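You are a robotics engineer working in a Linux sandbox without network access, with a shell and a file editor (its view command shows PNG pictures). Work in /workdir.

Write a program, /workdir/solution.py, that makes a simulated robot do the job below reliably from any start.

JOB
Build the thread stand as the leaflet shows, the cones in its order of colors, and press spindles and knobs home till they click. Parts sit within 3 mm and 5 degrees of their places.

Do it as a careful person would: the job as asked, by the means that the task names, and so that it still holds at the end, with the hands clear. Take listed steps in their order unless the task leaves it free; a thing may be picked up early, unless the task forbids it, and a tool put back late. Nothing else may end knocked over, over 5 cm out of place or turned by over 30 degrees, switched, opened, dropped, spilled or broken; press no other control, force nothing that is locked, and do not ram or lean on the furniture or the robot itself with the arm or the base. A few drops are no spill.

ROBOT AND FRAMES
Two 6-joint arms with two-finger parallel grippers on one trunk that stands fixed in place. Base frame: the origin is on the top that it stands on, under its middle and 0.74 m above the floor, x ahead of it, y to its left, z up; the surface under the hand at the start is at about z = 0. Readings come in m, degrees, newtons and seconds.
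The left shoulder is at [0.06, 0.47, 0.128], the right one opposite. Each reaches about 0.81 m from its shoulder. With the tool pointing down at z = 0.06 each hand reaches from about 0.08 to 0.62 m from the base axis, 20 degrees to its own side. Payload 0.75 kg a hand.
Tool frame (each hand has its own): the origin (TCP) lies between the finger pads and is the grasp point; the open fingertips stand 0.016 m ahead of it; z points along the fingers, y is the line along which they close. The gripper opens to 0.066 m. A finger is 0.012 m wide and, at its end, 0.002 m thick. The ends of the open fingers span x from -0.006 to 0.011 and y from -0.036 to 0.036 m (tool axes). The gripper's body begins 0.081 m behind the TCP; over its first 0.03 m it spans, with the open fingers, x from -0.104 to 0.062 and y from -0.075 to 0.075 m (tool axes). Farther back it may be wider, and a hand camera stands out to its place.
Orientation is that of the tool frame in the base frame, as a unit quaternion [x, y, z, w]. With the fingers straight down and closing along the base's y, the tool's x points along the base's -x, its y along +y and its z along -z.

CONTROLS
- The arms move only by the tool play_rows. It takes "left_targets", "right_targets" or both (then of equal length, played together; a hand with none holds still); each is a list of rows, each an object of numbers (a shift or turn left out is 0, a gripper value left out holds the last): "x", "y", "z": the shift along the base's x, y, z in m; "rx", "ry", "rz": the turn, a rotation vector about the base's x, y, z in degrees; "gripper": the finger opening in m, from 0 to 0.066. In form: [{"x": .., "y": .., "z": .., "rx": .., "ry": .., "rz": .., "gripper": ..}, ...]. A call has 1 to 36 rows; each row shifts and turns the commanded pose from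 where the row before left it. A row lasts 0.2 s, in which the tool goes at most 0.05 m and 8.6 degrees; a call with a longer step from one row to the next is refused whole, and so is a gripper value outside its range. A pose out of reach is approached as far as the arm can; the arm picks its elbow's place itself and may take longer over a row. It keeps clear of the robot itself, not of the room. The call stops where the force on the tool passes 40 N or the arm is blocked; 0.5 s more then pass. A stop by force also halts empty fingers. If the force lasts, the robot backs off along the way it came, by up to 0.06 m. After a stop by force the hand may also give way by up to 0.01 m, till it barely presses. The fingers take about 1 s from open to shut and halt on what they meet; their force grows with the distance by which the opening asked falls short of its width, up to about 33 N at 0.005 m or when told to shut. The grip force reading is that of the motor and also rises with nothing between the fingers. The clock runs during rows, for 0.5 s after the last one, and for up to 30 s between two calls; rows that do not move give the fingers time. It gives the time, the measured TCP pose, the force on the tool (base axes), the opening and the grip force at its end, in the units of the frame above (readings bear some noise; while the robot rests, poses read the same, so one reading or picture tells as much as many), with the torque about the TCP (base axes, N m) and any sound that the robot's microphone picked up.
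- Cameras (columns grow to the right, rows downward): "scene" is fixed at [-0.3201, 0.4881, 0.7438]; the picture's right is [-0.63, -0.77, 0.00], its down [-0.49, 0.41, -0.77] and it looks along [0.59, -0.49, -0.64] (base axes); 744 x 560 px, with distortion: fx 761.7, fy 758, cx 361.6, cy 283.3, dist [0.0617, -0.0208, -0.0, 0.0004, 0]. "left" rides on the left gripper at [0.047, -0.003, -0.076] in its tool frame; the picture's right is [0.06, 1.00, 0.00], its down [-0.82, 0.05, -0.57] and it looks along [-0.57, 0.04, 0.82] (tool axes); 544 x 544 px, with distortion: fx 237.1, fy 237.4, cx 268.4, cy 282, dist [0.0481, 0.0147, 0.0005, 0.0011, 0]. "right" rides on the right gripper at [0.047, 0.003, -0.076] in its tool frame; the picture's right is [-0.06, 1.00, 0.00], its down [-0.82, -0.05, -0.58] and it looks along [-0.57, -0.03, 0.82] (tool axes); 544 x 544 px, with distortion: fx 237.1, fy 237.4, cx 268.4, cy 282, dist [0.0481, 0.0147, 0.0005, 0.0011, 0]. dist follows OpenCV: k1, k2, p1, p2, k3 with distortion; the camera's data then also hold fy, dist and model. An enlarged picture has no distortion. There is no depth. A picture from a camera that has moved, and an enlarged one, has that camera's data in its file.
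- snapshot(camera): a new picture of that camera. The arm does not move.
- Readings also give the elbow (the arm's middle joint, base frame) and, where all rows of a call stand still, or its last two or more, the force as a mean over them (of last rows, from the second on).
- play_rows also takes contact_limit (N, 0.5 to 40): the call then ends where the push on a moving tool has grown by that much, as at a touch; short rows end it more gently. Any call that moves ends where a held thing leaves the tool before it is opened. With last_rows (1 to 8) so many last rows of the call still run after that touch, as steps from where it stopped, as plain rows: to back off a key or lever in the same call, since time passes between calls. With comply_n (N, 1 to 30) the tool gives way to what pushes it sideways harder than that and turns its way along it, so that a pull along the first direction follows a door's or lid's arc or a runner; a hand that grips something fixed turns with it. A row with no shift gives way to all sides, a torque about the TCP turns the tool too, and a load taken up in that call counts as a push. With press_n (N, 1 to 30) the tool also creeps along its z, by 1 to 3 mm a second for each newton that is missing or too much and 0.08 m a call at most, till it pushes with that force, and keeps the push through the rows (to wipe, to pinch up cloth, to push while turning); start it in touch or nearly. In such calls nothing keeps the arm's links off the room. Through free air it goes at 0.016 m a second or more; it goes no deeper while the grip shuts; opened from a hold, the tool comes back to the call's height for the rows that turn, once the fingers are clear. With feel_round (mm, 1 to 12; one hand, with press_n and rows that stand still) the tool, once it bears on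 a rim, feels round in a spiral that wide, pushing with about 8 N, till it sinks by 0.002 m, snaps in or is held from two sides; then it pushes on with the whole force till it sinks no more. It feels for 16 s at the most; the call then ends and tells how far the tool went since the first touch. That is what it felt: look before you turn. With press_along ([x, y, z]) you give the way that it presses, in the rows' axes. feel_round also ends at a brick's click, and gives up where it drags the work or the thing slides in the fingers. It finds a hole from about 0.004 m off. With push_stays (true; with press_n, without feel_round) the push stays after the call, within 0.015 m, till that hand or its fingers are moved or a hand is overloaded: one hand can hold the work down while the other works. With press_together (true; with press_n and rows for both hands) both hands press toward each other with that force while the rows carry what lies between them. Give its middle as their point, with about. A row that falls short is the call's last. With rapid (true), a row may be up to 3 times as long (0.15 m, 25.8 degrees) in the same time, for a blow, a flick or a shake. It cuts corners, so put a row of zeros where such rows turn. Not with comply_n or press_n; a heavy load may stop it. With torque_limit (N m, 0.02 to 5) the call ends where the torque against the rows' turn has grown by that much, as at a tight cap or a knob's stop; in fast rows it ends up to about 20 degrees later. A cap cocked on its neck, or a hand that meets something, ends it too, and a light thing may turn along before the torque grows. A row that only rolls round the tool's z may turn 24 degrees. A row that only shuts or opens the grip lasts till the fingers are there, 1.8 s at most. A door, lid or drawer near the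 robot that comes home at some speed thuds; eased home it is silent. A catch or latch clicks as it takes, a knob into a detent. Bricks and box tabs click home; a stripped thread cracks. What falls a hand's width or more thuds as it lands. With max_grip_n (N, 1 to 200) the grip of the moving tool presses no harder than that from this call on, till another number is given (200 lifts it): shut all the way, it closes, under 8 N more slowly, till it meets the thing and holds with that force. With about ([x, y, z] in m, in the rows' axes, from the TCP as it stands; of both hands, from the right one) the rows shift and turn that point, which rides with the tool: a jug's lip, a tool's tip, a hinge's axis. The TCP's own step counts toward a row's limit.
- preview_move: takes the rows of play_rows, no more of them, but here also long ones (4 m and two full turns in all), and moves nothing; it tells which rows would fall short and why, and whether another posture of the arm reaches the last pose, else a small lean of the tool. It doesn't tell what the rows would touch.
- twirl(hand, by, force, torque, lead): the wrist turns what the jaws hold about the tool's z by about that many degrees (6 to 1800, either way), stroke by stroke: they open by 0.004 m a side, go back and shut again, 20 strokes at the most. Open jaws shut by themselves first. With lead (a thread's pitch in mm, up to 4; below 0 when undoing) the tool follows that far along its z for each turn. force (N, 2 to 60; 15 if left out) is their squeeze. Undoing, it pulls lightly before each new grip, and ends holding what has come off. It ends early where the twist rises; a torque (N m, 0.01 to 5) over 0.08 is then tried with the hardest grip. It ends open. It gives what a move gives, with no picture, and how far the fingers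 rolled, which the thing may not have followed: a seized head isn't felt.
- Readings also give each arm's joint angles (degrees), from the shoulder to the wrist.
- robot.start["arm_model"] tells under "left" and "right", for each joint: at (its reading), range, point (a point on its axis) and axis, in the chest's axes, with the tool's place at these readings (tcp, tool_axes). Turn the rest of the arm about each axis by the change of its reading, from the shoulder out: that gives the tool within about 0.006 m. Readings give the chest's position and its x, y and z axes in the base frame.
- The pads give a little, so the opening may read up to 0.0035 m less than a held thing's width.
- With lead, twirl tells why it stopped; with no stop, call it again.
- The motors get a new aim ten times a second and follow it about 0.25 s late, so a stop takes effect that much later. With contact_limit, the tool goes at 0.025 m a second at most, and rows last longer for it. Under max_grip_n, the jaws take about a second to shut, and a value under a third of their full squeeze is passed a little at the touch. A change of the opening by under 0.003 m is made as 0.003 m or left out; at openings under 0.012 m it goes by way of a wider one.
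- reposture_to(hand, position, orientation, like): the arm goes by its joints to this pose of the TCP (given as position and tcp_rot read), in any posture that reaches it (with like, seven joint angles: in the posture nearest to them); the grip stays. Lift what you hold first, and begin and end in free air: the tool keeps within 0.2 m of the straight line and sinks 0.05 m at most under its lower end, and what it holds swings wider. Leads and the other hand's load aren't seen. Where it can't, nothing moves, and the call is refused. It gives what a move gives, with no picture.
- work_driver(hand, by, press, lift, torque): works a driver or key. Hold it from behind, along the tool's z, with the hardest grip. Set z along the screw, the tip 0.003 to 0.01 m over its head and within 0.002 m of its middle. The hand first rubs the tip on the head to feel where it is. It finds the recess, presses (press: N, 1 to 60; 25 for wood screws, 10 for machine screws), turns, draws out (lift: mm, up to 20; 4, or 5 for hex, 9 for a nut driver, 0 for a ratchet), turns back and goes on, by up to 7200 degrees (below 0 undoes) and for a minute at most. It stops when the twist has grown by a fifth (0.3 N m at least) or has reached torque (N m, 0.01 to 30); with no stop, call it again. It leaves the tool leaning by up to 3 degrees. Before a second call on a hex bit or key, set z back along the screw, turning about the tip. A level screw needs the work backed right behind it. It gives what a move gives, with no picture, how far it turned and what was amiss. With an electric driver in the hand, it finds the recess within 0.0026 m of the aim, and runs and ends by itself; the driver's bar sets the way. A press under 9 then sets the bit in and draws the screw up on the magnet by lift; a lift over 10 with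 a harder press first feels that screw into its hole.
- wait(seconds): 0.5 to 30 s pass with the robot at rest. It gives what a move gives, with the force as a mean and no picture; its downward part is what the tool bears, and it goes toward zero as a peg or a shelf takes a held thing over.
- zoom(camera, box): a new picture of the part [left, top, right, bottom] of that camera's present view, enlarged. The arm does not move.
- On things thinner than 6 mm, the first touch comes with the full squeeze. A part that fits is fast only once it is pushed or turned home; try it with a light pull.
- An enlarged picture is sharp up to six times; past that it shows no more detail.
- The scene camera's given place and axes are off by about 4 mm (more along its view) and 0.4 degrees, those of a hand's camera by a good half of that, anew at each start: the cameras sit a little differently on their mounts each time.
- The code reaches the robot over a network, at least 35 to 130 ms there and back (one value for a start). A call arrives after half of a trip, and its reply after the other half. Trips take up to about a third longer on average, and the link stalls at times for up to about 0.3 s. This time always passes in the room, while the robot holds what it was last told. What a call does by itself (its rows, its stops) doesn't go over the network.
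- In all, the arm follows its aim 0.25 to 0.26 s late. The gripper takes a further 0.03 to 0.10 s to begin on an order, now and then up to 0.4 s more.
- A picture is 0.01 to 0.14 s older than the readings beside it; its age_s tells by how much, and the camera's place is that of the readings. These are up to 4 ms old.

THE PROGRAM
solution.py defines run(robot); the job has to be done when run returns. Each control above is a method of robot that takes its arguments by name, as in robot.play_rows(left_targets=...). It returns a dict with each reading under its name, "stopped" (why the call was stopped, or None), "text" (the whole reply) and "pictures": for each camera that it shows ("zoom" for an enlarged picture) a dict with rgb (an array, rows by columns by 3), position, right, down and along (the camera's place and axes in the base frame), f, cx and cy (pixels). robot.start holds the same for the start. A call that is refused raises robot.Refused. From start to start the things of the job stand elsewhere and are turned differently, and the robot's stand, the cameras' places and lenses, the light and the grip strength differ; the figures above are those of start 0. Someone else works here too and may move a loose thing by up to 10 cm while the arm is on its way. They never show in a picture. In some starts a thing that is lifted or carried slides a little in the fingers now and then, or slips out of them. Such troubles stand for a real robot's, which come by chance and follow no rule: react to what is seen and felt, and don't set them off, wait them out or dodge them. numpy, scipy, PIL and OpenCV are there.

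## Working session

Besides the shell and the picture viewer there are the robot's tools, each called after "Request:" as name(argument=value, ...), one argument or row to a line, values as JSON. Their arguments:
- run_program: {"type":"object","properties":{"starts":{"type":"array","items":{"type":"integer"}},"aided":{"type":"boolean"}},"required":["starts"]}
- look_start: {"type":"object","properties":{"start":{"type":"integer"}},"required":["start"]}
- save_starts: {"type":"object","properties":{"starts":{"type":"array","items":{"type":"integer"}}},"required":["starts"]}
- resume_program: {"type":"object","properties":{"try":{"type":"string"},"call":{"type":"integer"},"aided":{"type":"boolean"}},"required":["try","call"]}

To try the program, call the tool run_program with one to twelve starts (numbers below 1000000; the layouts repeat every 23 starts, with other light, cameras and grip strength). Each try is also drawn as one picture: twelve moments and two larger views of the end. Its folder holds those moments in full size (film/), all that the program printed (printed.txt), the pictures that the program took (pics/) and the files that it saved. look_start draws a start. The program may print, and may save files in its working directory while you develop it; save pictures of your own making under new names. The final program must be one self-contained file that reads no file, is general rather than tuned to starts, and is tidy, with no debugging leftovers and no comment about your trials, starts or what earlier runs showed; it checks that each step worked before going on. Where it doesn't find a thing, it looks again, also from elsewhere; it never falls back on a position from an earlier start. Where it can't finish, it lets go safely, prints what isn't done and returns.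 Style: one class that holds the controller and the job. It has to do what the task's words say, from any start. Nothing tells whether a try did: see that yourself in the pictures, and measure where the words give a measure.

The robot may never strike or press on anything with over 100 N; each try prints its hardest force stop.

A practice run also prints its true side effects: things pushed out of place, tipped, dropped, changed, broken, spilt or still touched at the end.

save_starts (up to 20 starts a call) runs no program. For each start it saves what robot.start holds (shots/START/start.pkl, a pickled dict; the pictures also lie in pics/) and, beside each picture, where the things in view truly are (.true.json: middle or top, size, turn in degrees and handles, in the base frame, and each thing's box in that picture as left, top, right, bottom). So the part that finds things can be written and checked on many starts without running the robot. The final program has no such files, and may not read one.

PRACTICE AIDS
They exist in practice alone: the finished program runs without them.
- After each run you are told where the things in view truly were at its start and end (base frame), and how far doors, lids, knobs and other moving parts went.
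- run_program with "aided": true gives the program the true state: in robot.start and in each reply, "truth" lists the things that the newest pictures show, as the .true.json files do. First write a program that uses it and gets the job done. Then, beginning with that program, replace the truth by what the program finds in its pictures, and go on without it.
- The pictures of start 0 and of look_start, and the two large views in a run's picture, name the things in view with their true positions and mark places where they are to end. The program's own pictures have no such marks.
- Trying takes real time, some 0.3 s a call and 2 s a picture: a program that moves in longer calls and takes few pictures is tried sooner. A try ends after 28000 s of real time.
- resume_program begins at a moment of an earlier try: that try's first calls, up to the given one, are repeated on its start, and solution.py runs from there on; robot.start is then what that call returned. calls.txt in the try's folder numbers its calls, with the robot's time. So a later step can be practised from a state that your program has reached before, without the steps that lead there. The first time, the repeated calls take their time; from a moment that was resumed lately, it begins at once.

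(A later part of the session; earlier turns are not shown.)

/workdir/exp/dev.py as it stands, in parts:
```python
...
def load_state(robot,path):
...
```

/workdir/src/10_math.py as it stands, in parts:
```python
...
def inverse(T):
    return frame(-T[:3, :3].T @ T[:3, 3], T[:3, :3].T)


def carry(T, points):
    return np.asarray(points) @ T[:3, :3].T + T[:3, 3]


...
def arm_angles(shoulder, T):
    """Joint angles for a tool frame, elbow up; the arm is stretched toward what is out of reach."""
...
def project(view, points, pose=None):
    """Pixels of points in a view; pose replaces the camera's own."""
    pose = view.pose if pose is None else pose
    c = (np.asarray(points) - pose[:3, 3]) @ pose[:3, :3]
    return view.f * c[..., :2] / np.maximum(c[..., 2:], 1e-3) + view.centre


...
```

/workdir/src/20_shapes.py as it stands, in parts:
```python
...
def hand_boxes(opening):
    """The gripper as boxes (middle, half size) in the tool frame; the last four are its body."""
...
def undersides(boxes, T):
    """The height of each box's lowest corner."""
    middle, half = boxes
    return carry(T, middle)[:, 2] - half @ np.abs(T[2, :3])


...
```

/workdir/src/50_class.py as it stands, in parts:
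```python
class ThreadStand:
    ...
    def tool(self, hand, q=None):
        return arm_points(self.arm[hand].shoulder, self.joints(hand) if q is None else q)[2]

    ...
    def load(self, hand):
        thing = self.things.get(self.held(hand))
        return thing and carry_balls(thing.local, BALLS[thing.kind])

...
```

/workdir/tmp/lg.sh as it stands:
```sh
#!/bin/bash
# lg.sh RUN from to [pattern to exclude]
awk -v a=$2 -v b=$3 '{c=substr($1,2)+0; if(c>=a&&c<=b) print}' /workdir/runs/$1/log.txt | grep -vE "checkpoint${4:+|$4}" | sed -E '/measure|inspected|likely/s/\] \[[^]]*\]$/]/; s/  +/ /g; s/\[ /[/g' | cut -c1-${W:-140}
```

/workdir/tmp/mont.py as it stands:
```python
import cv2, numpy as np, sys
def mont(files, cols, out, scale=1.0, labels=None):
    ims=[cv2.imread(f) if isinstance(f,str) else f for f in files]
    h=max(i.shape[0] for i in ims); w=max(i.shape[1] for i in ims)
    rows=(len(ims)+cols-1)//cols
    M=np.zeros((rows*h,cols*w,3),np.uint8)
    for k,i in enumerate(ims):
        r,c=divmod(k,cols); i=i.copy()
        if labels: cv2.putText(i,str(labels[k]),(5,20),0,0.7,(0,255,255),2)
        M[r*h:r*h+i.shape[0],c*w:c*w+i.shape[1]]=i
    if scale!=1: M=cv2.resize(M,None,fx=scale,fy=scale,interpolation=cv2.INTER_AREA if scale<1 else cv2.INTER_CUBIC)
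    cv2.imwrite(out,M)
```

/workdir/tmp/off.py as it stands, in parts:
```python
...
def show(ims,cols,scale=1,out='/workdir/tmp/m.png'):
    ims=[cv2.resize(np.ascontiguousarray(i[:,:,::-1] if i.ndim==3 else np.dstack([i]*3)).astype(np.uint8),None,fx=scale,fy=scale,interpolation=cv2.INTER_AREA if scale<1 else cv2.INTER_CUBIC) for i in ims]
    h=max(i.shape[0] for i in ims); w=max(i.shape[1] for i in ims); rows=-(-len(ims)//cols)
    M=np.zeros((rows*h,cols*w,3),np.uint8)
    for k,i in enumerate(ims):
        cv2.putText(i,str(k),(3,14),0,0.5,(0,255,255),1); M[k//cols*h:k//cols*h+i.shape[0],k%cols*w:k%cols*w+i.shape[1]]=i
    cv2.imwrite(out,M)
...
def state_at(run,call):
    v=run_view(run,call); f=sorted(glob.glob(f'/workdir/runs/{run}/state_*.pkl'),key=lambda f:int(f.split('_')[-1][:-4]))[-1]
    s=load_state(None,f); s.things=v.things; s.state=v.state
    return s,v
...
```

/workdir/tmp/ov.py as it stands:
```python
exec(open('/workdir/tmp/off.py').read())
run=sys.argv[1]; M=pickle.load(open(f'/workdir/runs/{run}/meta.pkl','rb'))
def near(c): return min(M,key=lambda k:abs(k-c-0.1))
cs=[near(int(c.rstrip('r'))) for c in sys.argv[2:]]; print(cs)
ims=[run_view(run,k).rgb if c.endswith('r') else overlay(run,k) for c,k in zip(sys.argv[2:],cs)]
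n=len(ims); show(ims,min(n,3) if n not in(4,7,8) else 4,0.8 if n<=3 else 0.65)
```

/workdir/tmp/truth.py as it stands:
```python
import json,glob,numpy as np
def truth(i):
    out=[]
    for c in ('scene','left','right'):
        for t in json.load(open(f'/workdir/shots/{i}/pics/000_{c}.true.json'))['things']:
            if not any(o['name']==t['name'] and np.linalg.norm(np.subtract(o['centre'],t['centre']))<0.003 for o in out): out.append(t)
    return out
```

Request:
run_program(
  starts=[97,98,99,100,101,102,103,104,105,106,107,108],
)

```text
start 97: the program ran to its end; ended at 1044 s after 665 calls; force stops 0; side effects: none; picture: runs/058_start97/film.png
truly, at the start (base frame, m): thread stand base middle [0.131, 0.048, 0.011], turned 81.0 degrees; felt pad middle [0.476, -0.26, 0.005], turned 148.0 degrees; embroidery cone middle [0.331, -0.104, 0.035], turned -105.0 degrees; felt pad middle [0.457, -0.121, 0.005], turned 127.0 degrees; embroidery cone middle [0.357, 0.12, 0.035], turned 33.0 degrees; felt pad middle [0.33, -0.02, 0.005], turned 99.0 degrees; embroidery cone middle [0.313, 0.217, 0.035], turned -75.0 degrees; felt pad middle [0.29, -0.324, 0.005], turned 25.0 degrees; embroidery cone middle [0.305, -0.211, 0.035], turned -7.0 degrees; thread guide bar middle [0.475, 0.029, 0.017], turned -92.0 degrees; guide post middle [0.247, 0.394, 0.091], turned -68.0 degrees; guide post middle [0.281, 0.31, 0.091], turned -68.0 degrees; spindle middle [0.206, 0.377, 0.053], turned -68.0 degrees; spindle middle [0.223, 0.335, 0.053], turned -68.0 degrees; spindle middle [0.24, 0.294, 0.053], turned -68.0 degrees; spindle middle [0.264, 0.352, 0.053], turned -68.0 degrees
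truly, at the end (base frame, m): thread stand base middle [0.131, 0.048, 0.011], turned 81.0 degrees; felt pad middle [0.119, 0.017, 0.026], turned -166.0 degrees; embroidery cone middle [0.111, -0.044, 0.066], turned -71.0 degrees; felt pad middle [0.111, -0.044, 0.026], turned -151.0 degrees; embroidery cone middle [0.12, 0.018, 0.066], turned 6.0 degrees; felt pad middle [0.138, 0.141, 0.026], turned 86.0 degrees; embroidery cone middle [0.129, 0.079, 0.066], turned -102.0 degrees; felt pad middle [0.129, 0.079, 0.026], turned -146.0 degrees; embroidery cone middle [0.139, 0.141, 0.066], turned 63.0 degrees; thread guide bar middle [0.125, 0.048, 0.161], turned -99.0 degrees; guide post middle [0.147, 0.195, 0.092], turned -117.0 degrees; guide post middle [0.103, -0.098, 0.092], turned -119.0 degrees; spindle middle [0.139, 0.14, 0.054], turned -101.0 degrees; post knob middle [0.103, -0.098, 0.175], turned 43.0 degrees; post knob middle [0.147, 0.195, 0.175], turned 137.0 degrees; parts block middle [0.242, 0.343, 0.012], turned -67.0 degrees

finished calls 665 cpu 98

start 98: the program ran to its end; ended at 1242 s after 770 calls; force stops 0; side effects: none; picture: runs/058_start98/film.png
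truly, at the start (base frame, m): thread stand base middle [0.249, 0.077, 0.011], turned 101.0 degrees; felt pad middle [0.501, -0.204, 0.005], turned -115.0 degrees; embroidery cone middle [0.271, -0.345, 0.035], turned 35.0 degrees; felt pad middle [0.36, -0.181, 0.005], turned -172.0 degrees; embroidery cone middle [0.365, 0.324, 0.035], turned 143.0 degrees; felt pad middle [0.102, -0.211, 0.005], turned 19.0 degrees; embroidery cone middle [0.18, -0.229, 0.035], turned 100.0 degrees; felt pad middle [0.167, -0.352, 0.005], turned -96.0 degrees; embroidery cone middle [0.36, 0.184, 0.035], turned 2.0 degrees; thread guide bar middle [0.415, 0.05, 0.017], turned -90.0 degrees; guide post middle [0.113, 0.306, 0.091], turned -89.0 degrees; guide post middle [0.115, 0.216, 0.091], turned -89.0 degrees; spindle middle [0.069, 0.305, 0.053], turned -89.0 degrees; spindle middle [0.07, 0.26, 0.053], turned -89.0 degrees; spindle middle [0.071, 0.215, 0.053], turned -89.0 degrees; spindle middle [0.114, 0.261, 0.053], turned -89.0 degrees
truly, at the end (base frame, m): thread stand base middle [0.249, 0.077, 0.011], turned 101.0 degrees; felt pad middle [0.249, 0.046, 0.026], turned 105.0 degrees; embroidery cone middle [0.261, -0.016, 0.066], turned 64.0 degrees; felt pad middle [0.225, 0.167, 0.026], turned -116.0 degrees; embroidery cone middle [0.248, 0.046, 0.066], turned 100.0 degrees; felt pad middle [0.237, 0.106, 0.026], turned 33.0 degrees; embroidery cone middle [0.236, 0.106, 0.066], turned 177.0 degrees; felt pad middle [0.26, -0.016, 0.026], turned -43.0 degrees; embroidery cone middle [0.224, 0.167, 0.066], turned -5.0 degrees; thread guide bar middle [0.242, 0.076, 0.161], turned -79.0 degrees; guide post middle [0.215, 0.221, 0.092], turned -70.0 degrees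; guide post middle [0.271, -0.069, 0.092], turned -81.0 degrees; spindle middle [0.26, -0.015, 0.054], turned -149.0 degrees; spindle middle [0.237, 0.106, 0.054], turned 26.0 degrees; spindle middle [0.249, 0.046, 0.054], turned -155.0 degrees; spindle middle [0.225, 0.167, 0.054], turned -90.0 degrees

finished calls 770 cpu 155

start 99: the program ran to its end; ended at 1058 s after 692 calls; force stops 0; side effects: none; picture: runs/058_start99/film.png
truly, at the start (base frame, m): thread stand base middle [0.291, 0.007, 0.011], turned -90.0 degrees; felt pad middle [0.362, -0.373, 0.005], turned -107.0 degrees; embroidery cone middle [0.36, 0.234, 0.035], turned 42.0 degrees; felt pad middle [0.237, -0.401, 0.005], turned 87.0 degrees; embroidery cone middle [0.125, -0.076, 0.035], turned -173.0 degrees; felt pad middle [0.154, -0.151, 0.005], turned -91.0 degrees; embroidery cone middle [0.521, -0.311, 0.035], turned 13.0 degrees; felt pad middle [0.302, -0.268, 0.005], turned 96.0 degrees; embroidery cone middle [0.449, -0.211, 0.035], turned 179.0 degrees; thread guide bar middle [0.465, 0.082, 0.017], turned -94.0 degrees; guide post middle [0.193, 0.276, 0.091], turned -123.0 degrees; guide post middle [0.144, 0.2, 0.091], turned -123.0 degrees; spindle middle [0.156, 0.3, 0.053], turned -123.0 degrees; spindle middle [0.131, 0.262, 0.053], turned -123.0 degrees; spindle middle [0.107, 0.224, 0.053], turned -123.0 degrees; spindle middle [0.168, 0.238, 0.053], turned -123.0 degrees
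truly, at the end (base frame, m): thread stand base middle [0.291, 0.007, 0.011], turned -90.0 degrees; felt pad middle [0.297, 0.037, 0.026], turned 146.0 degrees; embroidery cone middle [0.296, 0.1, 0.066], turned 13.0 degrees; felt pad middle [0.297, -0.086, 0.026], turned 130.0 degrees; embroidery cone middle [0.297, 0.039, 0.066], turned -147.0 degrees; felt pad middle [0.297, 0.1, 0.026], turned -46.0 degrees; embroidery cone middle [0.296, -0.024, 0.066], turned 61.0 degrees; felt pad middle [0.297, -0.024, 0.026], turned -174.0 degrees; embroidery cone middle [0.298, -0.086, 0.066], turned -150.0 degrees; thread guide bar middle [0.297, 0.007, 0.161], turned -90.0 degrees; guide post middle [0.296, 0.155, 0.092], turned -118.0 degrees; guide post middle [0.298, -0.141, 0.092], turned -34.0 degrees; spindle middle [0.297, -0.086, 0.054], turned -122.0 degrees; spindle middle [0.297, 0.038, 0.054], turned -147.0 degrees; spindle middle [0.297, -0.024, 0.054], turned -160.0 degrees; spindle middle [0.297, 0.1, 0.054], turned -88.0 degrees
[513 797s] post 2 did not go down
finished calls 692 cpu 109

start 100: the program ran to its end; ended at 1201 s after 792 calls; force stops 0; side effects: none; picture: runs/058_start100/film.png
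truly, at the start (base frame, m): thread stand base middle [0.252, 0.025, 0.011], turned -87.0 degrees; felt pad middle [0.344, -0.27, 0.005], turned -165.0 degrees; embroidery cone middle [0.106, 0.072, 0.035], turned 88.0 degrees; felt pad middle [0.504, -0.338, 0.005], turned 83.0 degrees; embroidery cone middle [0.343, 0.155, 0.035], turned -79.0 degrees; felt pad middle [0.372, 0.027, 0.005], turned -57.0 degrees; embroidery cone middle [0.459, -0.246, 0.035], turned 74.0 degrees; felt pad middle [0.431, -0.419, 0.005], turned 171.0 degrees; embroidery cone middle [0.44, 0.243, 0.035], turned -170.0 degrees; thread guide bar middle [0.47, -0.021, 0.017], turned -88.0 degrees; guide post middle [0.267, 0.389, 0.091], turned -78.0 degrees; guide post middle [0.286, 0.301, 0.091], turned -78.0 degrees; spindle middle [0.224, 0.38, 0.053], turned -78.0 degrees; spindle middle [0.233, 0.336, 0.053], turned -78.0 degrees; spindle middle [0.243, 0.292, 0.053], turned -78.0 degrees; spindle middle [0.276, 0.345, 0.053], turned -78.0 degrees
truly, at the end (base frame, m): thread stand base middle [0.252, 0.025, 0.011], turned -87.0 degrees; felt pad middle [0.256, 0.055, 0.026], turned 77.0 degrees; embroidery cone middle [0.253, 0.117, 0.066], turned 132.0 degrees; felt pad middle [0.259, -0.006, 0.026], turned 129.0 degrees; embroidery cone middle [0.256, 0.057, 0.066], turned -97.0 degrees; felt pad middle [0.253, 0.117, 0.026], turned -49.0 degrees; embroidery cone middle [0.259, -0.007, 0.066], turned 117.0 degrees; felt pad middle [0.262, -0.068, 0.026], turned -126.0 degrees; embroidery cone middle [0.262, -0.067, 0.066], turned 150.0 degrees; thread guide bar middle [0.257, 0.025, 0.161], turned -87.0 degrees; guide post middle [0.25, 0.173, 0.092], turned -105.0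 degrees; guide post middle [0.265, -0.123, 0.092], turned -114.0 degrees; spindle middle [0.262, -0.068, 0.054], turned -125.0 degrees; spindle middle [0.259, -0.006, 0.054], turned -167.0 degrees; spindle middle [0.256, 0.056, 0.054], turned -151.0 degrees; spindle middle [0.253, 0.118, 0.054], turned -92.0 degrees
[322 539s] pad 3 did not go in
finished calls 792 cpu 142

start 101: the program ran to its end; ended at 1335 s after 817 calls; force stops 1, the hardest at 41 N; side effects: none; picture: runs/058_start101/film.png
truly, at the start (base frame, m): thread stand base middle [0.2, 0.039, 0.011], turned -83.0 degrees; felt pad middle [0.293, -0.358, 0.005], turned 125.0 degrees; embroidery cone middle [0.445, -0.245, 0.035], turned 67.0 degrees; felt pad middle [0.21, -0.324, 0.005], turned 123.0 degrees; embroidery cone middle [0.302, 0.104, 0.035], turned -87.0 degrees; felt pad middle [0.337, -0.189, 0.005], turned -112.0 degrees; embroidery cone middle [0.095, -0.213, 0.035], turned -19.0 degrees; felt pad middle [0.068, -0.316, 0.005], turned 53.0 degrees; embroidery cone middle [0.196, -0.202, 0.035], turned -120.0 degrees; thread guide bar middle [0.387, 0.087, 0.017], turned -81.0 degrees; guide post middle [0.222, 0.367, 0.091], turned -104.0 degrees; guide post middle [0.201, 0.28, 0.091], turned -104.0 degrees; spindle middle [0.18, 0.377, 0.053], turned -104.0 degrees; spindle middle [0.169, 0.334, 0.053], turned -104.0 degrees; spindle middle [0.158, 0.29, 0.053], turned -104.0 degrees; spindle middle [0.212, 0.323, 0.053], turned -104.0 degrees
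truly, at the end (base frame, m): thread stand base middle [0.2, 0.039, 0.011], turned -83.0 degrees; felt pad middle [0.194, 0.132, 0.026], turned 119.0 degrees; embroidery cone middle [0.196, 0.132, 0.066], turned 165.0 degrees; felt pad middle [0.21, 0.009, 0.026], turned -117.0 degrees; embroidery cone middle [0.203, 0.07, 0.066], turned -101.0 degrees; felt pad middle [0.202, 0.071, 0.026], turned 148.0 degrees; embroidery cone middle [0.21, 0.01, 0.066], turned 115.0 degrees; felt pad middle [0.217, -0.053, 0.026], turned 39.0 degrees; embroidery cone middle [0.218, -0.053, 0.066], turned -118.0 degrees; thread guide bar middle [0.206, 0.039, 0.161], turned -83.0 degrees; guide post middle [0.188, 0.187, 0.092], turned -140.0 degrees; guide post middle [0.224, -0.107, 0.092], turned -115.0 degrees; spindle middle [0.195, 0.132, 0.054], turned -102.0 degrees; post knob middle [0.224, -0.107, 0.175], turned 56.0 degrees; post knob middle [0.188, 0.186, 0.175], turned -65.0 degrees; parts block middle [0.189, 0.329, 0.012], turned -104.0 degrees
[442 747s] right hand did not get there (stopped in row 10; [469 790s] right hand did not reach the blue cone; [483 812s] right hand did not reach the blue cone; [497 832s] STOPPED stopped in row 3 (right hand): the force on the too; [497 832s] right hand met something (stopped in row 3 (rig
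finished calls 817 cpu 163

start 102: the program ran to its end; ended at 1211 s after 773 calls; force stops 1, the hardest at 45 N; side effects: none; picture: runs/058_start102/film.png
truly, at the start (base frame, m): thread stand base middle [0.274, 0.0, 0.011], turned -90.0 degrees; felt pad middle [0.086, -0.077, 0.005], turned -178.0 degrees; embroidery cone middle [0.427, -0.223, 0.035], turned -54.0 degrees; felt pad middle [0.346, -0.23, 0.005], turned 27.0 degrees; embroidery cone middle [0.379, 0.067, 0.035], turned 156.0 degrees; felt pad middle [0.383, -0.138, 0.005], turned -80.0 degrees; embroidery cone middle [0.119, -0.001, 0.035], turned 53.0 degrees; felt pad middle [0.345, -0.326, 0.005], turned 108.0 degrees; embroidery cone middle [0.471, 0.257, 0.035], turned -22.0 degrees; thread guide bar middle [0.471, 0.005, 0.017], turned -93.0 degrees; guide post middle [0.201, 0.335, 0.091], turned -59.0 degrees; guide post middle [0.247, 0.258, 0.091], turned -59.0 degrees; spindle middle [0.163, 0.313, 0.053], turned -59.0 degrees; spindle middle [0.186, 0.274, 0.053], turned -59.0 degrees; spindle middle [0.209, 0.235, 0.053], turned -59.0 degrees; spindle middle [0.224, 0.297, 0.053], turned -59.0 degrees
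truly, at the end (base frame, m): thread stand base middle [0.274, 0.0, 0.011], turned -90.0 degrees; embroidery cone middle [0.281, 0.093, 0.066], turned 36.0 degrees; felt pad middle [0.28, -0.031, 0.026], turned 43.0 degrees; embroidery cone middle [0.281, 0.031, 0.066], turned 139.0 degrees; felt pad middle [0.281, -0.093, 0.026], turned -50.0 degrees; embroidery cone middle [0.279, -0.031, 0.066], turned 130.0 degrees; felt pad middle [0.28, 0.03, 0.026], turned 30.0 degrees; embroidery cone middle [0.279, -0.092, 0.066], turned -102.0 degrees; thread guide bar middle [0.28, 0.0, 0.161], turned -90.0 degrees; guide post middle [0.28, 0.148, 0.092], turned -65.0 degrees; guide post middle [0.28, -0.148, 0.092], turned -173.0 degrees; spindle middle [0.28, -0.031, 0.054], turned -156.0 degrees; spindle middle [0.28, 0.031, 0.054], turned -154.0 degrees; spindle middle [0.28, 0.093, 0.054], turned -90.0 degrees; post knob middle [0.28, -0.148, 0.175], turned 44.0 degrees; parts block middle [0.206, 0.286, 0.012], turned -59.0 degrees
[757 1183s] STOPPED stopped in row 2 (left hand): the force on the too
finished calls 773 cpu 127

start 103: the program ran to its end; ended at 1102 s after 699 calls; force stops 0; side effects: none; picture: runs/058_start103/film.png
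truly, at the start (base frame, m): thread stand base middle [0.245, -0.002, 0.011], turned -90.0 degrees; felt pad middle [0.144, -0.122, 0.005], turned -176.0 degrees; embroidery cone middle [0.357, 0.023, 0.035], turned -89.0 degrees; embroidery cone middle [0.395, 0.159, 0.035], turned 159.0 degrees; felt pad middle [0.353, -0.124, 0.005], turned 164.0 degrees; embroidery cone middle [0.357, -0.213, 0.035], turned 62.0 degrees; felt pad middle [0.322, -0.331, 0.005], turned 10.0 degrees; embroidery cone middle [0.447, 0.313, 0.035], turned 78.0 degrees; thread guide bar middle [0.484, -0.015, 0.017], turned -91.0 degrees; guide post middle [0.225, 0.391, 0.091], turned -69.0 degrees; guide post middle [0.257, 0.307, 0.091], turned -69.0 degrees; spindle middle [0.184, 0.376, 0.053], turned -69.0 degrees; spindle middle [0.2, 0.333, 0.053], turned -69.0 degrees; spindle middle [0.216, 0.291, 0.053], turned -69.0 degrees; spindle middle [0.241, 0.349, 0.053], turned -69.0 degrees; post knob middle [0.405, -0.034, 0.01], turned 6.0 degrees
truly, at the end (base frame, m): thread stand base middle [0.245, -0.002, 0.011], turned -90.0 degrees; felt pad middle [0.251, 0.091, 0.026], turned 163.0 degrees; embroidery cone middle [0.251, 0.091, 0.066], turned -98.0 degrees; felt pad middle [0.252, 0.028, 0.026], turned -70.0 degrees; embroidery cone middle [0.252, 0.029, 0.066], turned 142.0 degrees; felt pad middle [0.251, -0.096, 0.026], turned -178.0 degrees; embroidery cone middle [0.252, -0.033, 0.066], turned 93.0 degrees; felt pad middle [0.251, -0.033, 0.026], turned 39.0 degrees; embroidery cone middle [0.251, -0.095, 0.066], turned -12.0 degrees; thread guide bar middle [0.251, -0.002, 0.161], turned -90.0 degrees; guide post middle [0.251, 0.145, 0.092], turned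 -99.0 degrees; guide post middle [0.251, -0.15, 0.092], turned -158.0 degrees; spindle middle [0.251, -0.033, 0.054], turned -154.0 degrees; spindle middle [0.251, 0.029, 0.054], turned -4.0 degrees; spindle middle [0.251, -0.095, 0.054], turned 165.0 degrees; spindle middle [0.251, 0.091, 0.054], turned -94.0 degrees

finished calls 699 cpu 101

start 104: the program ran to its end; ended at 1052 s after 677 calls; force stops 0; side effects: none; picture: runs/058_start104/film.png
truly, at the start (base frame, m): thread stand base middle [0.265, -0.003, 0.011], turned -91.0 degrees; felt pad middle [0.375, -0.146, 0.005], turned 152.0 degrees; embroidery cone middle [0.391, -0.049, 0.035], turned -3.0 degrees; felt pad middle [0.443, -0.356, 0.005], turned -109.0 degrees; embroidery cone middle [0.02, 0.134, 0.035], turned 65.0 degrees; felt pad middle [0.324, -0.443, 0.005], turned -127.0 degrees; embroidery cone middle [0.287, -0.238, 0.035], turned -127.0 degrees; felt pad middle [0.242, -0.375, 0.005], turned -83.0 degrees; embroidery cone middle [0.38, 0.243, 0.035], turned -19.0 degrees; thread guide bar middle [0.465, 0.064, 0.017], turned -89.0 degrees; guide post middle [0.304, 0.326, 0.091], turned -92.0 degrees; guide post middle [0.301, 0.236, 0.091], turned -92.0 degrees; spindle middle [0.26, 0.327, 0.053], turned -92.0 degrees; spindle middle [0.259, 0.282, 0.053], turned -92.0 degrees; spindle middle [0.257, 0.237, 0.053], turned -92.0 degrees; spindle middle [0.303, 0.281, 0.053], turned -92.0 degrees
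truly, at the end (base frame, m): thread stand base middle [0.265, -0.003, 0.011], turned -91.0 degrees; felt pad middle [0.271, 0.028, 0.026], turned 50.0 degrees; embroidery cone middle [0.272, 0.089, 0.066], turned -10.0 degrees; felt pad middle [0.27, -0.035, 0.026], turned -55.0 degrees; embroidery cone middle [0.271, 0.027, 0.066], turned 71.0 degrees; felt pad middle [0.269, -0.096, 0.026], turned -69.0 degrees; embroidery cone middle [0.271, -0.034, 0.066], turned -110.0 degrees; felt pad middle [0.272, 0.089, 0.026], turned 164.0 degrees; embroidery cone middle [0.269, -0.097, 0.066], turned 25.0 degrees; thread guide bar middle [0.271, -0.003, 0.161], turned -91.0 degrees; guide post middle [0.269, -0.151, 0.092], turned -123.0 degrees; guide post middle [0.273, 0.144, 0.092], turned -99.0 degrees; spindle middle [0.27, -0.096, 0.054], turned -128.0 degrees; spindle middle [0.271, 0.028, 0.054], turned -151.0 degrees; spindle middle [0.271, -0.034, 0.054], turned -160.0 degrees; spindle middle [0.272, 0.09, 0.054], turned -89.0 degrees

finished calls 677 cpu 115

start 105: the program ran to its end; ended at 1209 s after 784 calls; force stops 0; side effects: none; picture: runs/058_start105/film.png
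truly, at the start (base frame, m): thread stand base middle [0.239, 0.01, 0.011], turned -71.0 degrees; felt pad middle [0.184, -0.307, 0.005], turned -99.0 degrees; embroidery cone middle [0.156, -0.213, 0.035], turned -40.0 degrees; felt pad middle [0.417, -0.378, 0.005], turned -169.0 degrees; embroidery cone middle [0.129, 0.246, 0.035], turned 100.0 degrees; felt pad middle [0.277, -0.369, 0.005], turned -13.0 degrees; embroidery cone middle [0.455, -0.206, 0.035], turned -40.0 degrees; felt pad middle [0.313, -0.231, 0.005], turned -161.0 degrees; embroidery cone middle [0.383, 0.179, 0.035], turned 167.0 degrees; thread guide bar middle [0.463, 0.031, 0.017], turned -95.0 degrees; guide post middle [0.292, 0.378, 0.091], turned -77.0 degrees; guide post middle [0.312, 0.29, 0.091], turned -77.0 degrees; spindle middle [0.249, 0.369, 0.053], turned -77.0 degrees; spindle middle [0.259, 0.325, 0.053], turned -77.0 degrees; spindle middle [0.269, 0.281, 0.053], turned -77.0 degrees; spindle middle [0.302, 0.334, 0.053], turned -77.0 degrees
truly, at the end (base frame, m): thread stand base middle [0.239, 0.01, 0.011], turned -71.0 degrees; felt pad middle [0.275, -0.076, 0.026], turned -76.0 degrees; embroidery cone middle [0.214, 0.101, 0.066], turned 35.0 degrees; felt pad middle [0.214, 0.101, 0.026], turned 92.0 degrees; embroidery cone middle [0.235, 0.042, 0.066], turned 101.0 degrees; felt pad middle [0.235, 0.042, 0.026], turned -74.0 degrees; embroidery cone middle [0.255, -0.017, 0.066], turned 45.0 degrees; felt pad middle [0.255, -0.017, 0.026], turned -134.0 degrees; embroidery cone middle [0.276, -0.075, 0.066], turned 133.0 degrees; thread guide bar middle [0.245, 0.012, 0.161], turned -71.0 degrees; guide post middle [0.197, 0.152, 0.092], turned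 -125.0 degrees; guide post middle [0.293, -0.128, 0.092], turned -110.0 degrees; spindle middle [0.275, -0.076, 0.054], turned -124.0 degrees; spindle middle [0.255, -0.017, 0.054], turned -160.0 degrees; spindle middle [0.235, 0.042, 0.054], turned -149.0 degrees; spindle middle [0.215, 0.1, 0.054], turned -101.0 degrees
[187 335s] spindle 2 did not go in
finished calls 784 cpu 124

start 106: the program ran to its end; ended at 1192 s after 703 calls; force stops 0; side effects: none; picture: runs/058_start106/film.png
truly, at the start (base frame, m): thread stand base middle [0.233, 0.083, 0.011], turned -91.0 degrees; felt pad middle [0.231, -0.324, 0.005], turned -5.0 degrees; embroidery cone middle [0.106, -0.116, 0.035], turned 159.0 degrees; felt pad middle [0.28, -0.24, 0.005], turned -56.0 degrees; embroidery cone middle [0.376, 0.289, 0.035], turned -169.0 degrees; felt pad middle [0.318, -0.16, 0.005], turned 99.0 degrees; embroidery cone middle [0.442, -0.272, 0.035], turned -68.0 degrees; felt pad middle [0.017, -0.148, 0.005], turned -160.0 degrees; embroidery cone middle [0.351, 0.106, 0.035], turned -174.0 degrees; thread guide bar middle [0.437, 0.038, 0.017], turned -88.0 degrees; guide post middle [0.27, 0.43, 0.091], turned -93.0 degrees; guide post middle [0.265, 0.34, 0.091], turned -93.0 degrees; spindle middle [0.226, 0.433, 0.053], turned -93.0 degrees; spindle middle [0.224, 0.388, 0.053], turned -93.0 degrees; spindle middle [0.221, 0.343, 0.053], turned -93.0 degrees; spindle middle [0.268, 0.385, 0.053], turned -93.0 degrees
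truly, at the end (base frame, m): thread stand base middle [0.233, 0.083, 0.011], turned -91.0 degrees; felt pad middle [0.239, 0.052, 0.026], turned -102.0 degrees; embroidery cone middle [0.242, 0.176, 0.066], turned -173.0 degrees; felt pad middle [0.237, -0.01, 0.026], turned -41.0 degrees; embroidery cone middle [0.24, 0.113, 0.066], turned 148.0 degrees; felt pad middle [0.239, 0.114, 0.026], turned 170.0 degrees; embroidery cone middle [0.239, 0.053, 0.066], turned -16.0 degrees; felt pad middle [0.241, 0.175, 0.026], turned -123.0 degrees; embroidery cone middle [0.237, -0.011, 0.066], turned 165.0 degrees; thread guide bar middle [0.239, 0.083, 0.161], turned -91.0 degrees; guide post middle [0.236, -0.065, 0.092], turned -149.0 degrees; guide post middle [0.242, 0.231, 0.092], turned -113.0 degrees; spindle middle [0.237, -0.01, 0.054], turned -150.0 degrees; spindle middle [0.24, 0.114, 0.054], turned -150.0 degrees; spindle middle [0.239, 0.052, 0.054], turned -155.0 degrees; spindle middle [0.241, 0.176, 0.054], turned -83.0 degrees

finished calls 703 cpu 145

start 107: the program ran to its end; ended at 1202 s after 759 calls; force stops 0; side effects: none; picture: runs/058_start107/film.png
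truly, at the start (base frame, m): thread stand base middle [0.265, 0.002, 0.011], turned -89.0 degrees; felt pad middle [0.152, -0.108, 0.005], turned -59.0 degrees; embroidery cone middle [0.228, -0.298, 0.035], turned -3.0 degrees; felt pad middle [0.439, -0.246, 0.005], turned 112.0 degrees; embroidery cone middle [0.366, 0.18, 0.035], turned 130.0 degrees; felt pad middle [0.391, -0.167, 0.005], turned 111.0 degrees; embroidery cone middle [0.367, 0.059, 0.035], turned 154.0 degrees; felt pad middle [0.376, -0.339, 0.005], turned 23.0 degrees; embroidery cone middle [0.286, 0.333, 0.035], turned -82.0 degrees; thread guide bar middle [0.459, -0.038, 0.017], turned -87.0 degrees; guide post middle [0.182, 0.355, 0.091], turned -69.0 degrees; guide post middle [0.214, 0.271, 0.091], turned -69.0 degrees; spindle middle [0.14, 0.339, 0.053], turned -69.0 degrees; spindle middle [0.157, 0.297, 0.053], turned -69.0 degrees; spindle middle [0.173, 0.255, 0.053], turned -69.0 degrees; spindle middle [0.198, 0.313, 0.053], turned -69.0 degrees
truly, at the end (base frame, m): thread stand base middle [0.265, 0.002, 0.011], turned -89.0 degrees; felt pad middle [0.269, 0.095, 0.026], turned -43.0 degrees; embroidery cone middle [0.269, 0.095, 0.066], turned -106.0 degrees; felt pad middle [0.272, -0.029, 0.026], turned 129.0 degrees; embroidery cone middle [0.271, 0.033, 0.066], turned 79.0 degrees; felt pad middle [0.274, -0.091, 0.026], turned 130.0 degrees; embroidery cone middle [0.273, -0.029, 0.066], turned 124.0 degrees; felt pad middle [0.271, 0.032, 0.026], turned -55.0 degrees; embroidery cone middle [0.273, -0.092, 0.066], turned -63.0 degrees; thread guide bar middle [0.271, 0.002, 0.161], turned -89.0 degrees; guide post middle [0.268, 0.15, 0.092], turned -75.0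 degrees; guide post middle [0.274, -0.146, 0.092], turned -160.0 degrees; spindle middle [0.27, 0.033, 0.054], turned -15.0 degrees; spindle middle [0.273, -0.091, 0.054], turned 165.0 degrees; spindle middle [0.269, 0.095, 0.054], turned -92.0 degrees; post knob middle [0.268, 0.15, 0.175], turned -87.0 degrees
[513 805s] right hand did not get there (stopped in row 9 
finished calls 759 cpu 122

start 108: the program ran to its end; ended at 1148 s after 728 calls; force stops 0; side effects: none; picture: runs/058_start108/film.png
truly, at the start (base frame, m): thread stand base middle [0.271, 0.08, 0.011], turned 91.0 degrees; felt pad middle [0.48, -0.179, 0.005], turned -32.0 degrees; embroidery cone middle [0.391, 0.043, 0.035], turned -100.0 degrees; felt pad middle [0.09, -0.265, 0.005], turned 85.0 degrees; embroidery cone middle [0.369, 0.183, 0.035], turned -121.0 degrees; felt pad middle [0.35, -0.293, 0.005], turned -153.0 degrees; embroidery cone middle [0.337, -0.129, 0.035], turned -1.0 degrees; felt pad middle [0.264, -0.158, 0.005], turned 22.0 degrees; embroidery cone middle [0.044, 0.196, 0.035], turned -24.0 degrees; thread guide bar middle [0.453, 0.03, 0.017], turned -90.0 degrees; guide post middle [0.323, 0.381, 0.091], turned -107.0 degrees; guide post middle [0.297, 0.295, 0.091], turned -107.0 degrees; spindle middle [0.281, 0.394, 0.053], turned -107.0 degrees; spindle middle [0.268, 0.351, 0.053], turned -107.0 degrees; spindle middle [0.255, 0.308, 0.053], turned -107.0 degrees; spindle middle [0.31, 0.338, 0.053], turned -107.0 degrees
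truly, at the end (base frame, m): thread stand base middle [0.271, 0.08, 0.011], turned 91.0 degrees; felt pad middle [0.266, -0.013, 0.026], turned 11.0 degrees; embroidery cone middle [0.267, -0.012, 0.066], turned -116.0 degrees; felt pad middle [0.265, 0.049, 0.026], turned -52.0 degrees; embroidery cone middle [0.264, 0.049, 0.066], turned -137.0 degrees; felt pad middle [0.262, 0.173, 0.026], turned -141.0 degrees; embroidery cone middle [0.265, 0.11, 0.066], turned -28.0 degrees; felt pad middle [0.263, 0.11, 0.026], turned 102.0 degrees; embroidery cone middle [0.263, 0.172, 0.066], turned 7.0 degrees; thread guide bar middle [0.264, 0.079, 0.161], turned -89.0 degrees; guide post middle [0.261, 0.228, 0.092], turned -136.0 degrees; guide post middle [0.268, -0.068, 0.092], turned -137.0 degrees; spindle middle [0.267, -0.013, 0.054], turned -155.0 degrees; spindle middle [0.264, 0.111, 0.054], turned -148.0 degrees; spindle middle [0.265, 0.049, 0.054], turned -153.0 degrees; spindle middle [0.263, 0.173, 0.054], turned -89.0 degrees

finished calls 728 cpu 150
```

```bash
cd /workdir; W=170 tmp/lg.sh 058_start101 432 530 "likely"; echo; W=170 tmp/lg.sh 058_start102 735 773; echo;  W=170 tmp/lg.sh 058_start99 490 545
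```

```text
[433 732s] measure green cone 0.92 189 [0.89 -0.26 0.13] [0.25 -0.12]
[433 732s] pick blue cone right lean 10 cost 0.2 gape 0.056 [0. 0. 40.]
[435 736s] measure blue cone 0.91 195 [-0.54 0.25 1.05] [0.31 -0.12]
[438 740s] at grasp [-0.23 -0.5 -0.49]
[439 741s] width 34.9 32.8
[441 744s] hold blue cone 0.94 160 moved [0.12 -0.04 0.04] [-0.05 0.1 0.01] w 34.9
[441 744s] mate blue cone 3 cost 0.1 0
[442 747s] STOPPED stopped in row 10 (right hand): the held thing left the tool; the comm
[442 747s] TROUBLE the right hand did not get there (stopped in row 10 (right hand): the held thing left the tool; the commanded pose is now the measured one)
[447 753s] inspected blue cone 1 0.08 [55.43 -270.68 37.44]
[448 753s] inspected blue cone 1 0.42 [54.39 -273.34 21.37]
[449 753s] inspected blue cone 1 0.13 [61.53 -252.36 58.46]
[452 758s] inspected blue cone 2 0.65 [52.79 -273.1 22.42]
[455 765s] inspected blue cone 3 0.75 [52.7 -274.33 20.07]
[455 765s] pick blue cone right lean 55 cost 11.5 stop [310. 0. 0.] [0. 0. 1.] gape 0.056 [0. 0. 40.]
[457 778s] measure blue cone 0.78 163 [-0.3 1.1 -0.09] [-46.68 -32.96]
[460 780s] measure blue cone 0.78 161 [-0.18 0.01 0.03] [-46.64 -32.99]
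[468 789s] at grasp [-18.27 -6.38 18.64]
[469 790s] TROUBLE the right hand did not reach the blue cone
[469 790s] pick blue cone right lean 55 cost 17.6 stop [310. 0. 0.] [0. 0. 1.] gape 0.056 [0. 0. 40.]
[471 798s] measure blue cone 0.82 172 [0.33 0.03 -0.24] [-46.67 -32.95]
[474 800s] measure blue cone 0.79 163 [-0.03 0.12 -0.06] [-46.65 -32.97]
[482 810s] at grasp [-15.19 -6.24 18.21]
[483 812s] TROUBLE the right hand did not reach the blue cone
[483 812s] pick blue cone right lean 55 cost 23.6 gape 0.056 [0. 0. 40.]
[485 819s] measure blue cone 0.86 180 [-0.17 0.02 -0.22] [-46.66 -32.96]
[488 821s] measure blue cone 0.86 181 [0.13 -0.11 0.32] [-46.65 -32.97]
[497 832s] STOPPED stopped in row 3 (right hand): the force on the tool passed its limit 
[497 832s] TROUBLE the right hand met something (stopped in row 3 (right hand): the force on the tool passed its limit at 41 N (the readings are from after the stop) (han
[497 832s] pick blue cone right lean 95 cost 25.8 stop [293.07 29.32 22.28] [0.5 -0.86 -0.09] gape 0.056 [0. 0. 40.]
[499 842s] measure blue cone 0.65 122 [1.04 -0.4 -0.57] [-46.54 -33.12]
[502 844s] measure blue cone 0.7 122 [-0.33 0.17 0.17] [-46.53 -33.13]
[507 850s] at grasp [0.26 0.55 1.51]
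[508 851s] width 38.4 32.2
[510 854s] hold blue cone 0.64 92 moved [0.19 -0.28 0.01] [0.01 0.15 0.17] w 38.4
[510 854s] set down blue cone [293.07 29.32 22.28] [0.5 -0.86 -0.09]
[514 866s] hold blue cone 0.68 96 moved [0.02 0.09 0.01] [0. -0.13 0.04] w 38.4
[516 870s] down at [293.73 29.85 20.74]
[519 874s] measure blue cone 0.7 120 [-0.14 -0.71 -1.48] [28.5 -49.45]
[519 874s] pick blue cone right lean 55 cost 14.4 stop [320. -50. 0.] [0. 0. 1.] gape 0.056 [0. 0. 40.]
[521 883s] measure blue cone 0.87 183 [-0.3 -0.74 -0.45] [28.52 -49.45]
[524 886s] measure blue cone 0.72 147 [-0.19 0.68 0.29] [28.5 -49.46]
[529 892s] at grasp [0.23 0.05 -0.33]
[530 894s] width 38.699999999999996 33.0

[740 1158s] hold knob 1 0.8 48 moved [-0.04 -0. 0.07] [-0. 0. -0.] w 16.7
[740 1158s] try [-0.2 0.3 2.6] [0.9 1.4 -1.1] [0.5 0.8 -4.2] lag [-0.1]
[741 1160s] lowered [-0.78 0.22 -0.55] F[5.6 9.3 4.9] w16.7 stop=None
[744 1164s] measure knob 1 0.84 96 [0.39 -0.12 -0.32] [0.17 -0.13]
[744 1164s] press knob 2 left cost 5.5
[748 1173s] measure base 0.85 120 [0.05 -0.05 0.62] [0. 0.01]
[748 1173s] measure knob 2 0.84 71 [0.59 -0.25 0.13] [-0.14 0.25]
[752 1178s] push 12 [-0.72 1.29 -0.02] F[4.2 -5.6 11.6] w0.0 stop=None 0
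[753 1179s] push 22 [-0.48 0.23 -0.2 ] F[-4.2 4.2 14.3] w0.0 stop=None 0
[754 1180s] push 28 [-0.48 0.33 -0.2 ] F[-2.2 2.2 20.9] w0.0 stop=None 0
[755 1181s] push 33 [-0.19 -0.18 -0.4 ] F[-1. 2.5 26. ] w0.0 stop=None 0
[756 1182s] push 38 [-0.84 1.21 -0.32] F[0. 0.3 29.7] w0.0 stop=None 0
[757 1183s] STOPPED stopped in row 2 (left hand): the force on the tool passed its limit a
[757 1183s] push 43 [-0.53 0.28 -1.11] F[-1.6 0.6 1. ] w0.1 stop=stopped in row 2 (left hand): the force on the tool passed its limit at 45 N (the readings are from after
[759 1186s] press knob 1 right cost 5.6
[763 1194s] measure base 0.93 140 [-0.01 -0.78 -0.11] [0. -0.01]
[763 1194s] measure knob 1 0.86 82 [-0.23 0.98 0.63] [0.1 -0.21]
[767 1200s] push 12 [-0.13 -1.59 -0.57] F[-3. -5. 4.5] w0.0 stop=None 0
[768 1201s] push 22 [-0.24 -1.56 -1.86] F[2.7 3.5 15.2] w0.0 stop=None 1
[773 1211s] finished

[490 766s] hold post 2 0.77 102 moved [0.62 0.97 -0.3 ] [-0.22 -0.55 0.17] w 10.5
[490 766s] mate post 2 5 cost 0.7 0
[492 773s] hold post 2 0.68 92 moved [0.08 0.4 -0.08] [-0.06 -0.27 0.05] w 10.5
[495 775s] hold post 2 0.72 98 moved [-0.06 0.02 0.06] [0.03 -0.01 -0.02] w 10.5
[496 775s] measure base 0.96 158 [0.18 0.45 -0.34] [0.03 -0.02]
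[510 792s] try [0.6 0.5 2.5] [1.4 0.4 -0.6] [0.4 1.1 1.7] [0.7 0.3 -1.2] [-0.3 -0.4 -4.9] lag 0.0
[511 794s] lowered [1.24 0.36 -0.12] F[-1.1 0.1 7.2] w10.5 stop=None
[512 794s] hold post 2 0.69 71 moved [-6.23 0.29 -15.57] [-2.27 -0.26 1.88] w 10.5
[512 794s] foot short 16.0
[513 797s] TROUBLE the post 2 did not go down
[515 798s] hold post 2 0.65 78 moved [7.33 0.01 11.67] [0.48 0.04 -0.41] w 10.5
[515 798s] mate post 2 5 cost 1.0 0
[518 807s] hold post 2 0.71 98 moved [0.44 -0.08 2.23] [0.35 0.03 -0.3 ] w 10.5
[521 810s] hold post 2 0.67 92 moved [-0.09 -0.01 -0.01] [-0.03 -0.01 0.02] w 10.5
[522 810s] measure base 0.89 121 [0.23 -0.35 -0.07] [0.08 -0.01]
[531 821s] try [0.3 -0. 0.9] [-0.2 -0.4 -3.1] [0.1 -0.7 -5.9] lag 0.0
[532 823s] lowered [0.31 0.23 -0.07] F[8.5 5.3 9. ] w10.5 stop=None
[533 823s] hold post 2 0.62 73 moved [-7.51 -0.43 -1.94] [2. 0.23 -1.6 ] w 10.5
[533 823s] foot short 6.2
[536 827s] measure post 2 0.72 103 [-0.15 0.25 -0.57] [0.61 -0.13]
[536 827s] pick post 1 left lean 0 cost 0.0 gape 0.024 [0. 0. 40.]
[539 840s] measure post 1 0.9 142 [0.52 -1.98 0.86] [-0.03 0. ]
[543 844s] at grasp [0.02 0.2 0.09]
[544 845s] width 10.5 33.3
```

```bash
cd /workdir && sed -n '461,469p;489,498p' runs/058_start101/calls.txt | cut -c1-200; cat > tmp/t_x.py <<'E'
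exec(open('/workdir/tmp/off.py').read())
run='058_start101'
for c in (469,483,497):
    s=load_state(None,f'/workdir/runs/{run}/state_{c}.pkl')
    print(c,s.state['right_joint angles'],s.state['right_ft_force'], s.tool('right')[:3,3], s.tool('right')[:3,2])
    print([l for l in s.state['text'].splitlines() if not l.startswith(('left','right','chest'))])
    for T in s.shunned: print('   shunned',T[:3,3],T[:3,2],np.degrees(arm_angles(s.arm['right'].shoulder,T)), 'under',undersides(hand_boxes(0.056),T)[-4:])
print(s.state['arm_model']['right']['range'] if 'arm_model' in s.state else pickle.load(open('/workdir/shots/0/start.pkl','rb'))['arm_model']['right']['range'])
E
python3 tmp/t_x.py; python3 tmp/ov.py 058_start101 460 488 499
```

```text
461 780.0 s zoom
462 781.2 s play_rows
463 782.4 s play_rows
464 784.0 s play_rows
465 785.3 s play_rows
466 786.5 s play_rows
467 787.7 s play_rows
468 788.9 s play_rows
469 790.5 s play_rows
489 821.4 s zoom
490 823.2 s play_rows
491 824.4 s play_rows
492 825.6 s play_rows
493 826.8 s play_rows
494 828.0 s play_rows
495 829.3 s play_rows
496 830.9 s play_rows
497 832.5 s play_rows
498 841.9 s play_rows
469 [144.5, -17.8, 0.0, 152.8, -42.8, 64.0, -45.3] [-3.7, 5.3, -3.7] [ 0.02 -0.29  0.06] [ 0.51  0.37 -0.78]
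['t: 790.5']
   shunned [ 0.05 -0.28  0.03] [ 0.52  0.35 -0.78] [133.59  -9.66 157.15 -50.37  53.2  -41.54] under [0.07 0.09 0.03 0.08]
483 [144.9, -18.3, 0.0, 152.7, -43.1, 64.5, -45.7] [-4.0, 5.4, -2.9] [ 0.02 -0.29  0.07] [ 0.5   0.38 -0.78]
['t: 811.5']
   shunned [ 0.05 -0.28  0.03] [ 0.52  0.35 -0.78] [133.59  -9.66 157.15 -50.37  53.2  -41.54] under [0.07 0.09 0.03 0.08]
   shunned [ 0.05 -0.28  0.02] [ 0.52  0.36 -0.77] [134.2   -9.56 157.57 -51.65  53.   -41.24] under [0.07 0.09 0.03 0.08]
497 [137.0, -4.7, 0.0, 148.8, -38.7, 63.6, -38.0] [-3.0, -0.4, 14.8] [ 0.03 -0.29  0.03] [ 0.62  0.16 -0.77]
['t: 832.5', 'stops so far: 1, the hardest at 41 N', "stopped in row 3 (right hand): the force on the tool passed its limit at 41 N (the readings are from after the stop) (hand on the robot's body); the commanded pose is now the measured one"]
   shunned [ 0.05 -0.28  0.03] [ 0.52  0.35 -0.78] [133.59  -9.66 157.15 -50.37  53.2  -41.54] under [0.07 0.09 0.03 0.08]
   shunned [ 0.05 -0.28  0.02] [ 0.52  0.36 -0.77] [134.2   -9.56 157.57 -51.65  53.   -41.24] under [0.07 0.09 0.03 0.08]
   shunned [ 0.04 -0.28  0.02] [ 0.52  0.36 -0.77] [138.81  -8.63 157.15 -49.2   54.62 -38.78] under [0.07 0.09 0.03 0.08]
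[[-175.0, 175.0], [-104.0, 70.0], [0.0, 0.0], [2.0, 178.0], [-175.0, 175.0], [-105.0, 126.0], [-175.0, 175.0]]
[460, 488, 499]
```

View /workdir/tmp/m.png

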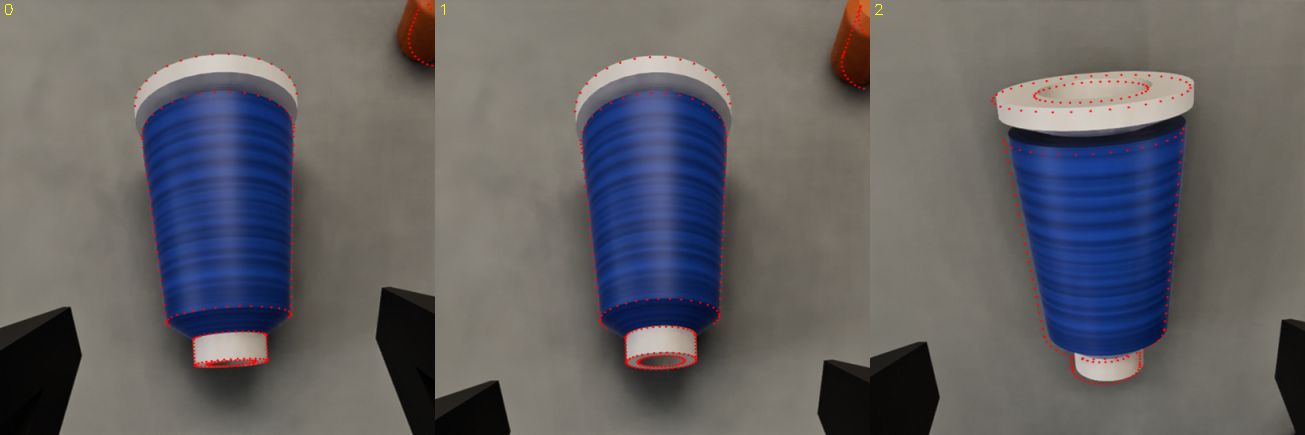

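```bash
cd /workdir && cat > tmp/t_x.py <<'E'
exec(open('/workdir/tmp/off.py').read())
run='058_start101'
M=pickle.load(open(f'/workdir/runs/{run}/meta.pkl','rb'))
ims=[]
c=[k for k in M if M[k]['f']<260]
def score(k):
    m=M[k]; p=carry(inverse(m['pose']),(0.04,-0.42,0.05)); n=p[:2]/max(p[2],1e-3)*m['f']+m['centre']
    return np.abs(n-(272,150)).max()+ (p[2]<0)*1e4
c.sort(key=score); print(c[:6],[round(score(k)) for k in c[:6]])
for k in c[:3]:
    s,v=state_at(run,k); im=np.clip(255*(v.rgb/255.)**0.55,0,255).astype(np.uint8)
    for b in s.fixtures['right']:
        p=project(v,b[:3]); d=carry(inverse(v.pose),b[:3])
        if d[2]>0.03 and np.abs(p).max()<2000: cv2.circle(im,p.astype(int),int(b[3]*v.f/d[2]),(255,0,0),1)
    ims.append(im)
show(ims,3,0.9)
E
python3 tmp/t_x.py
```

```text
[500, 451, 486, 632, 54, 472] [171, 185, 203, 205, 206, 210]
```

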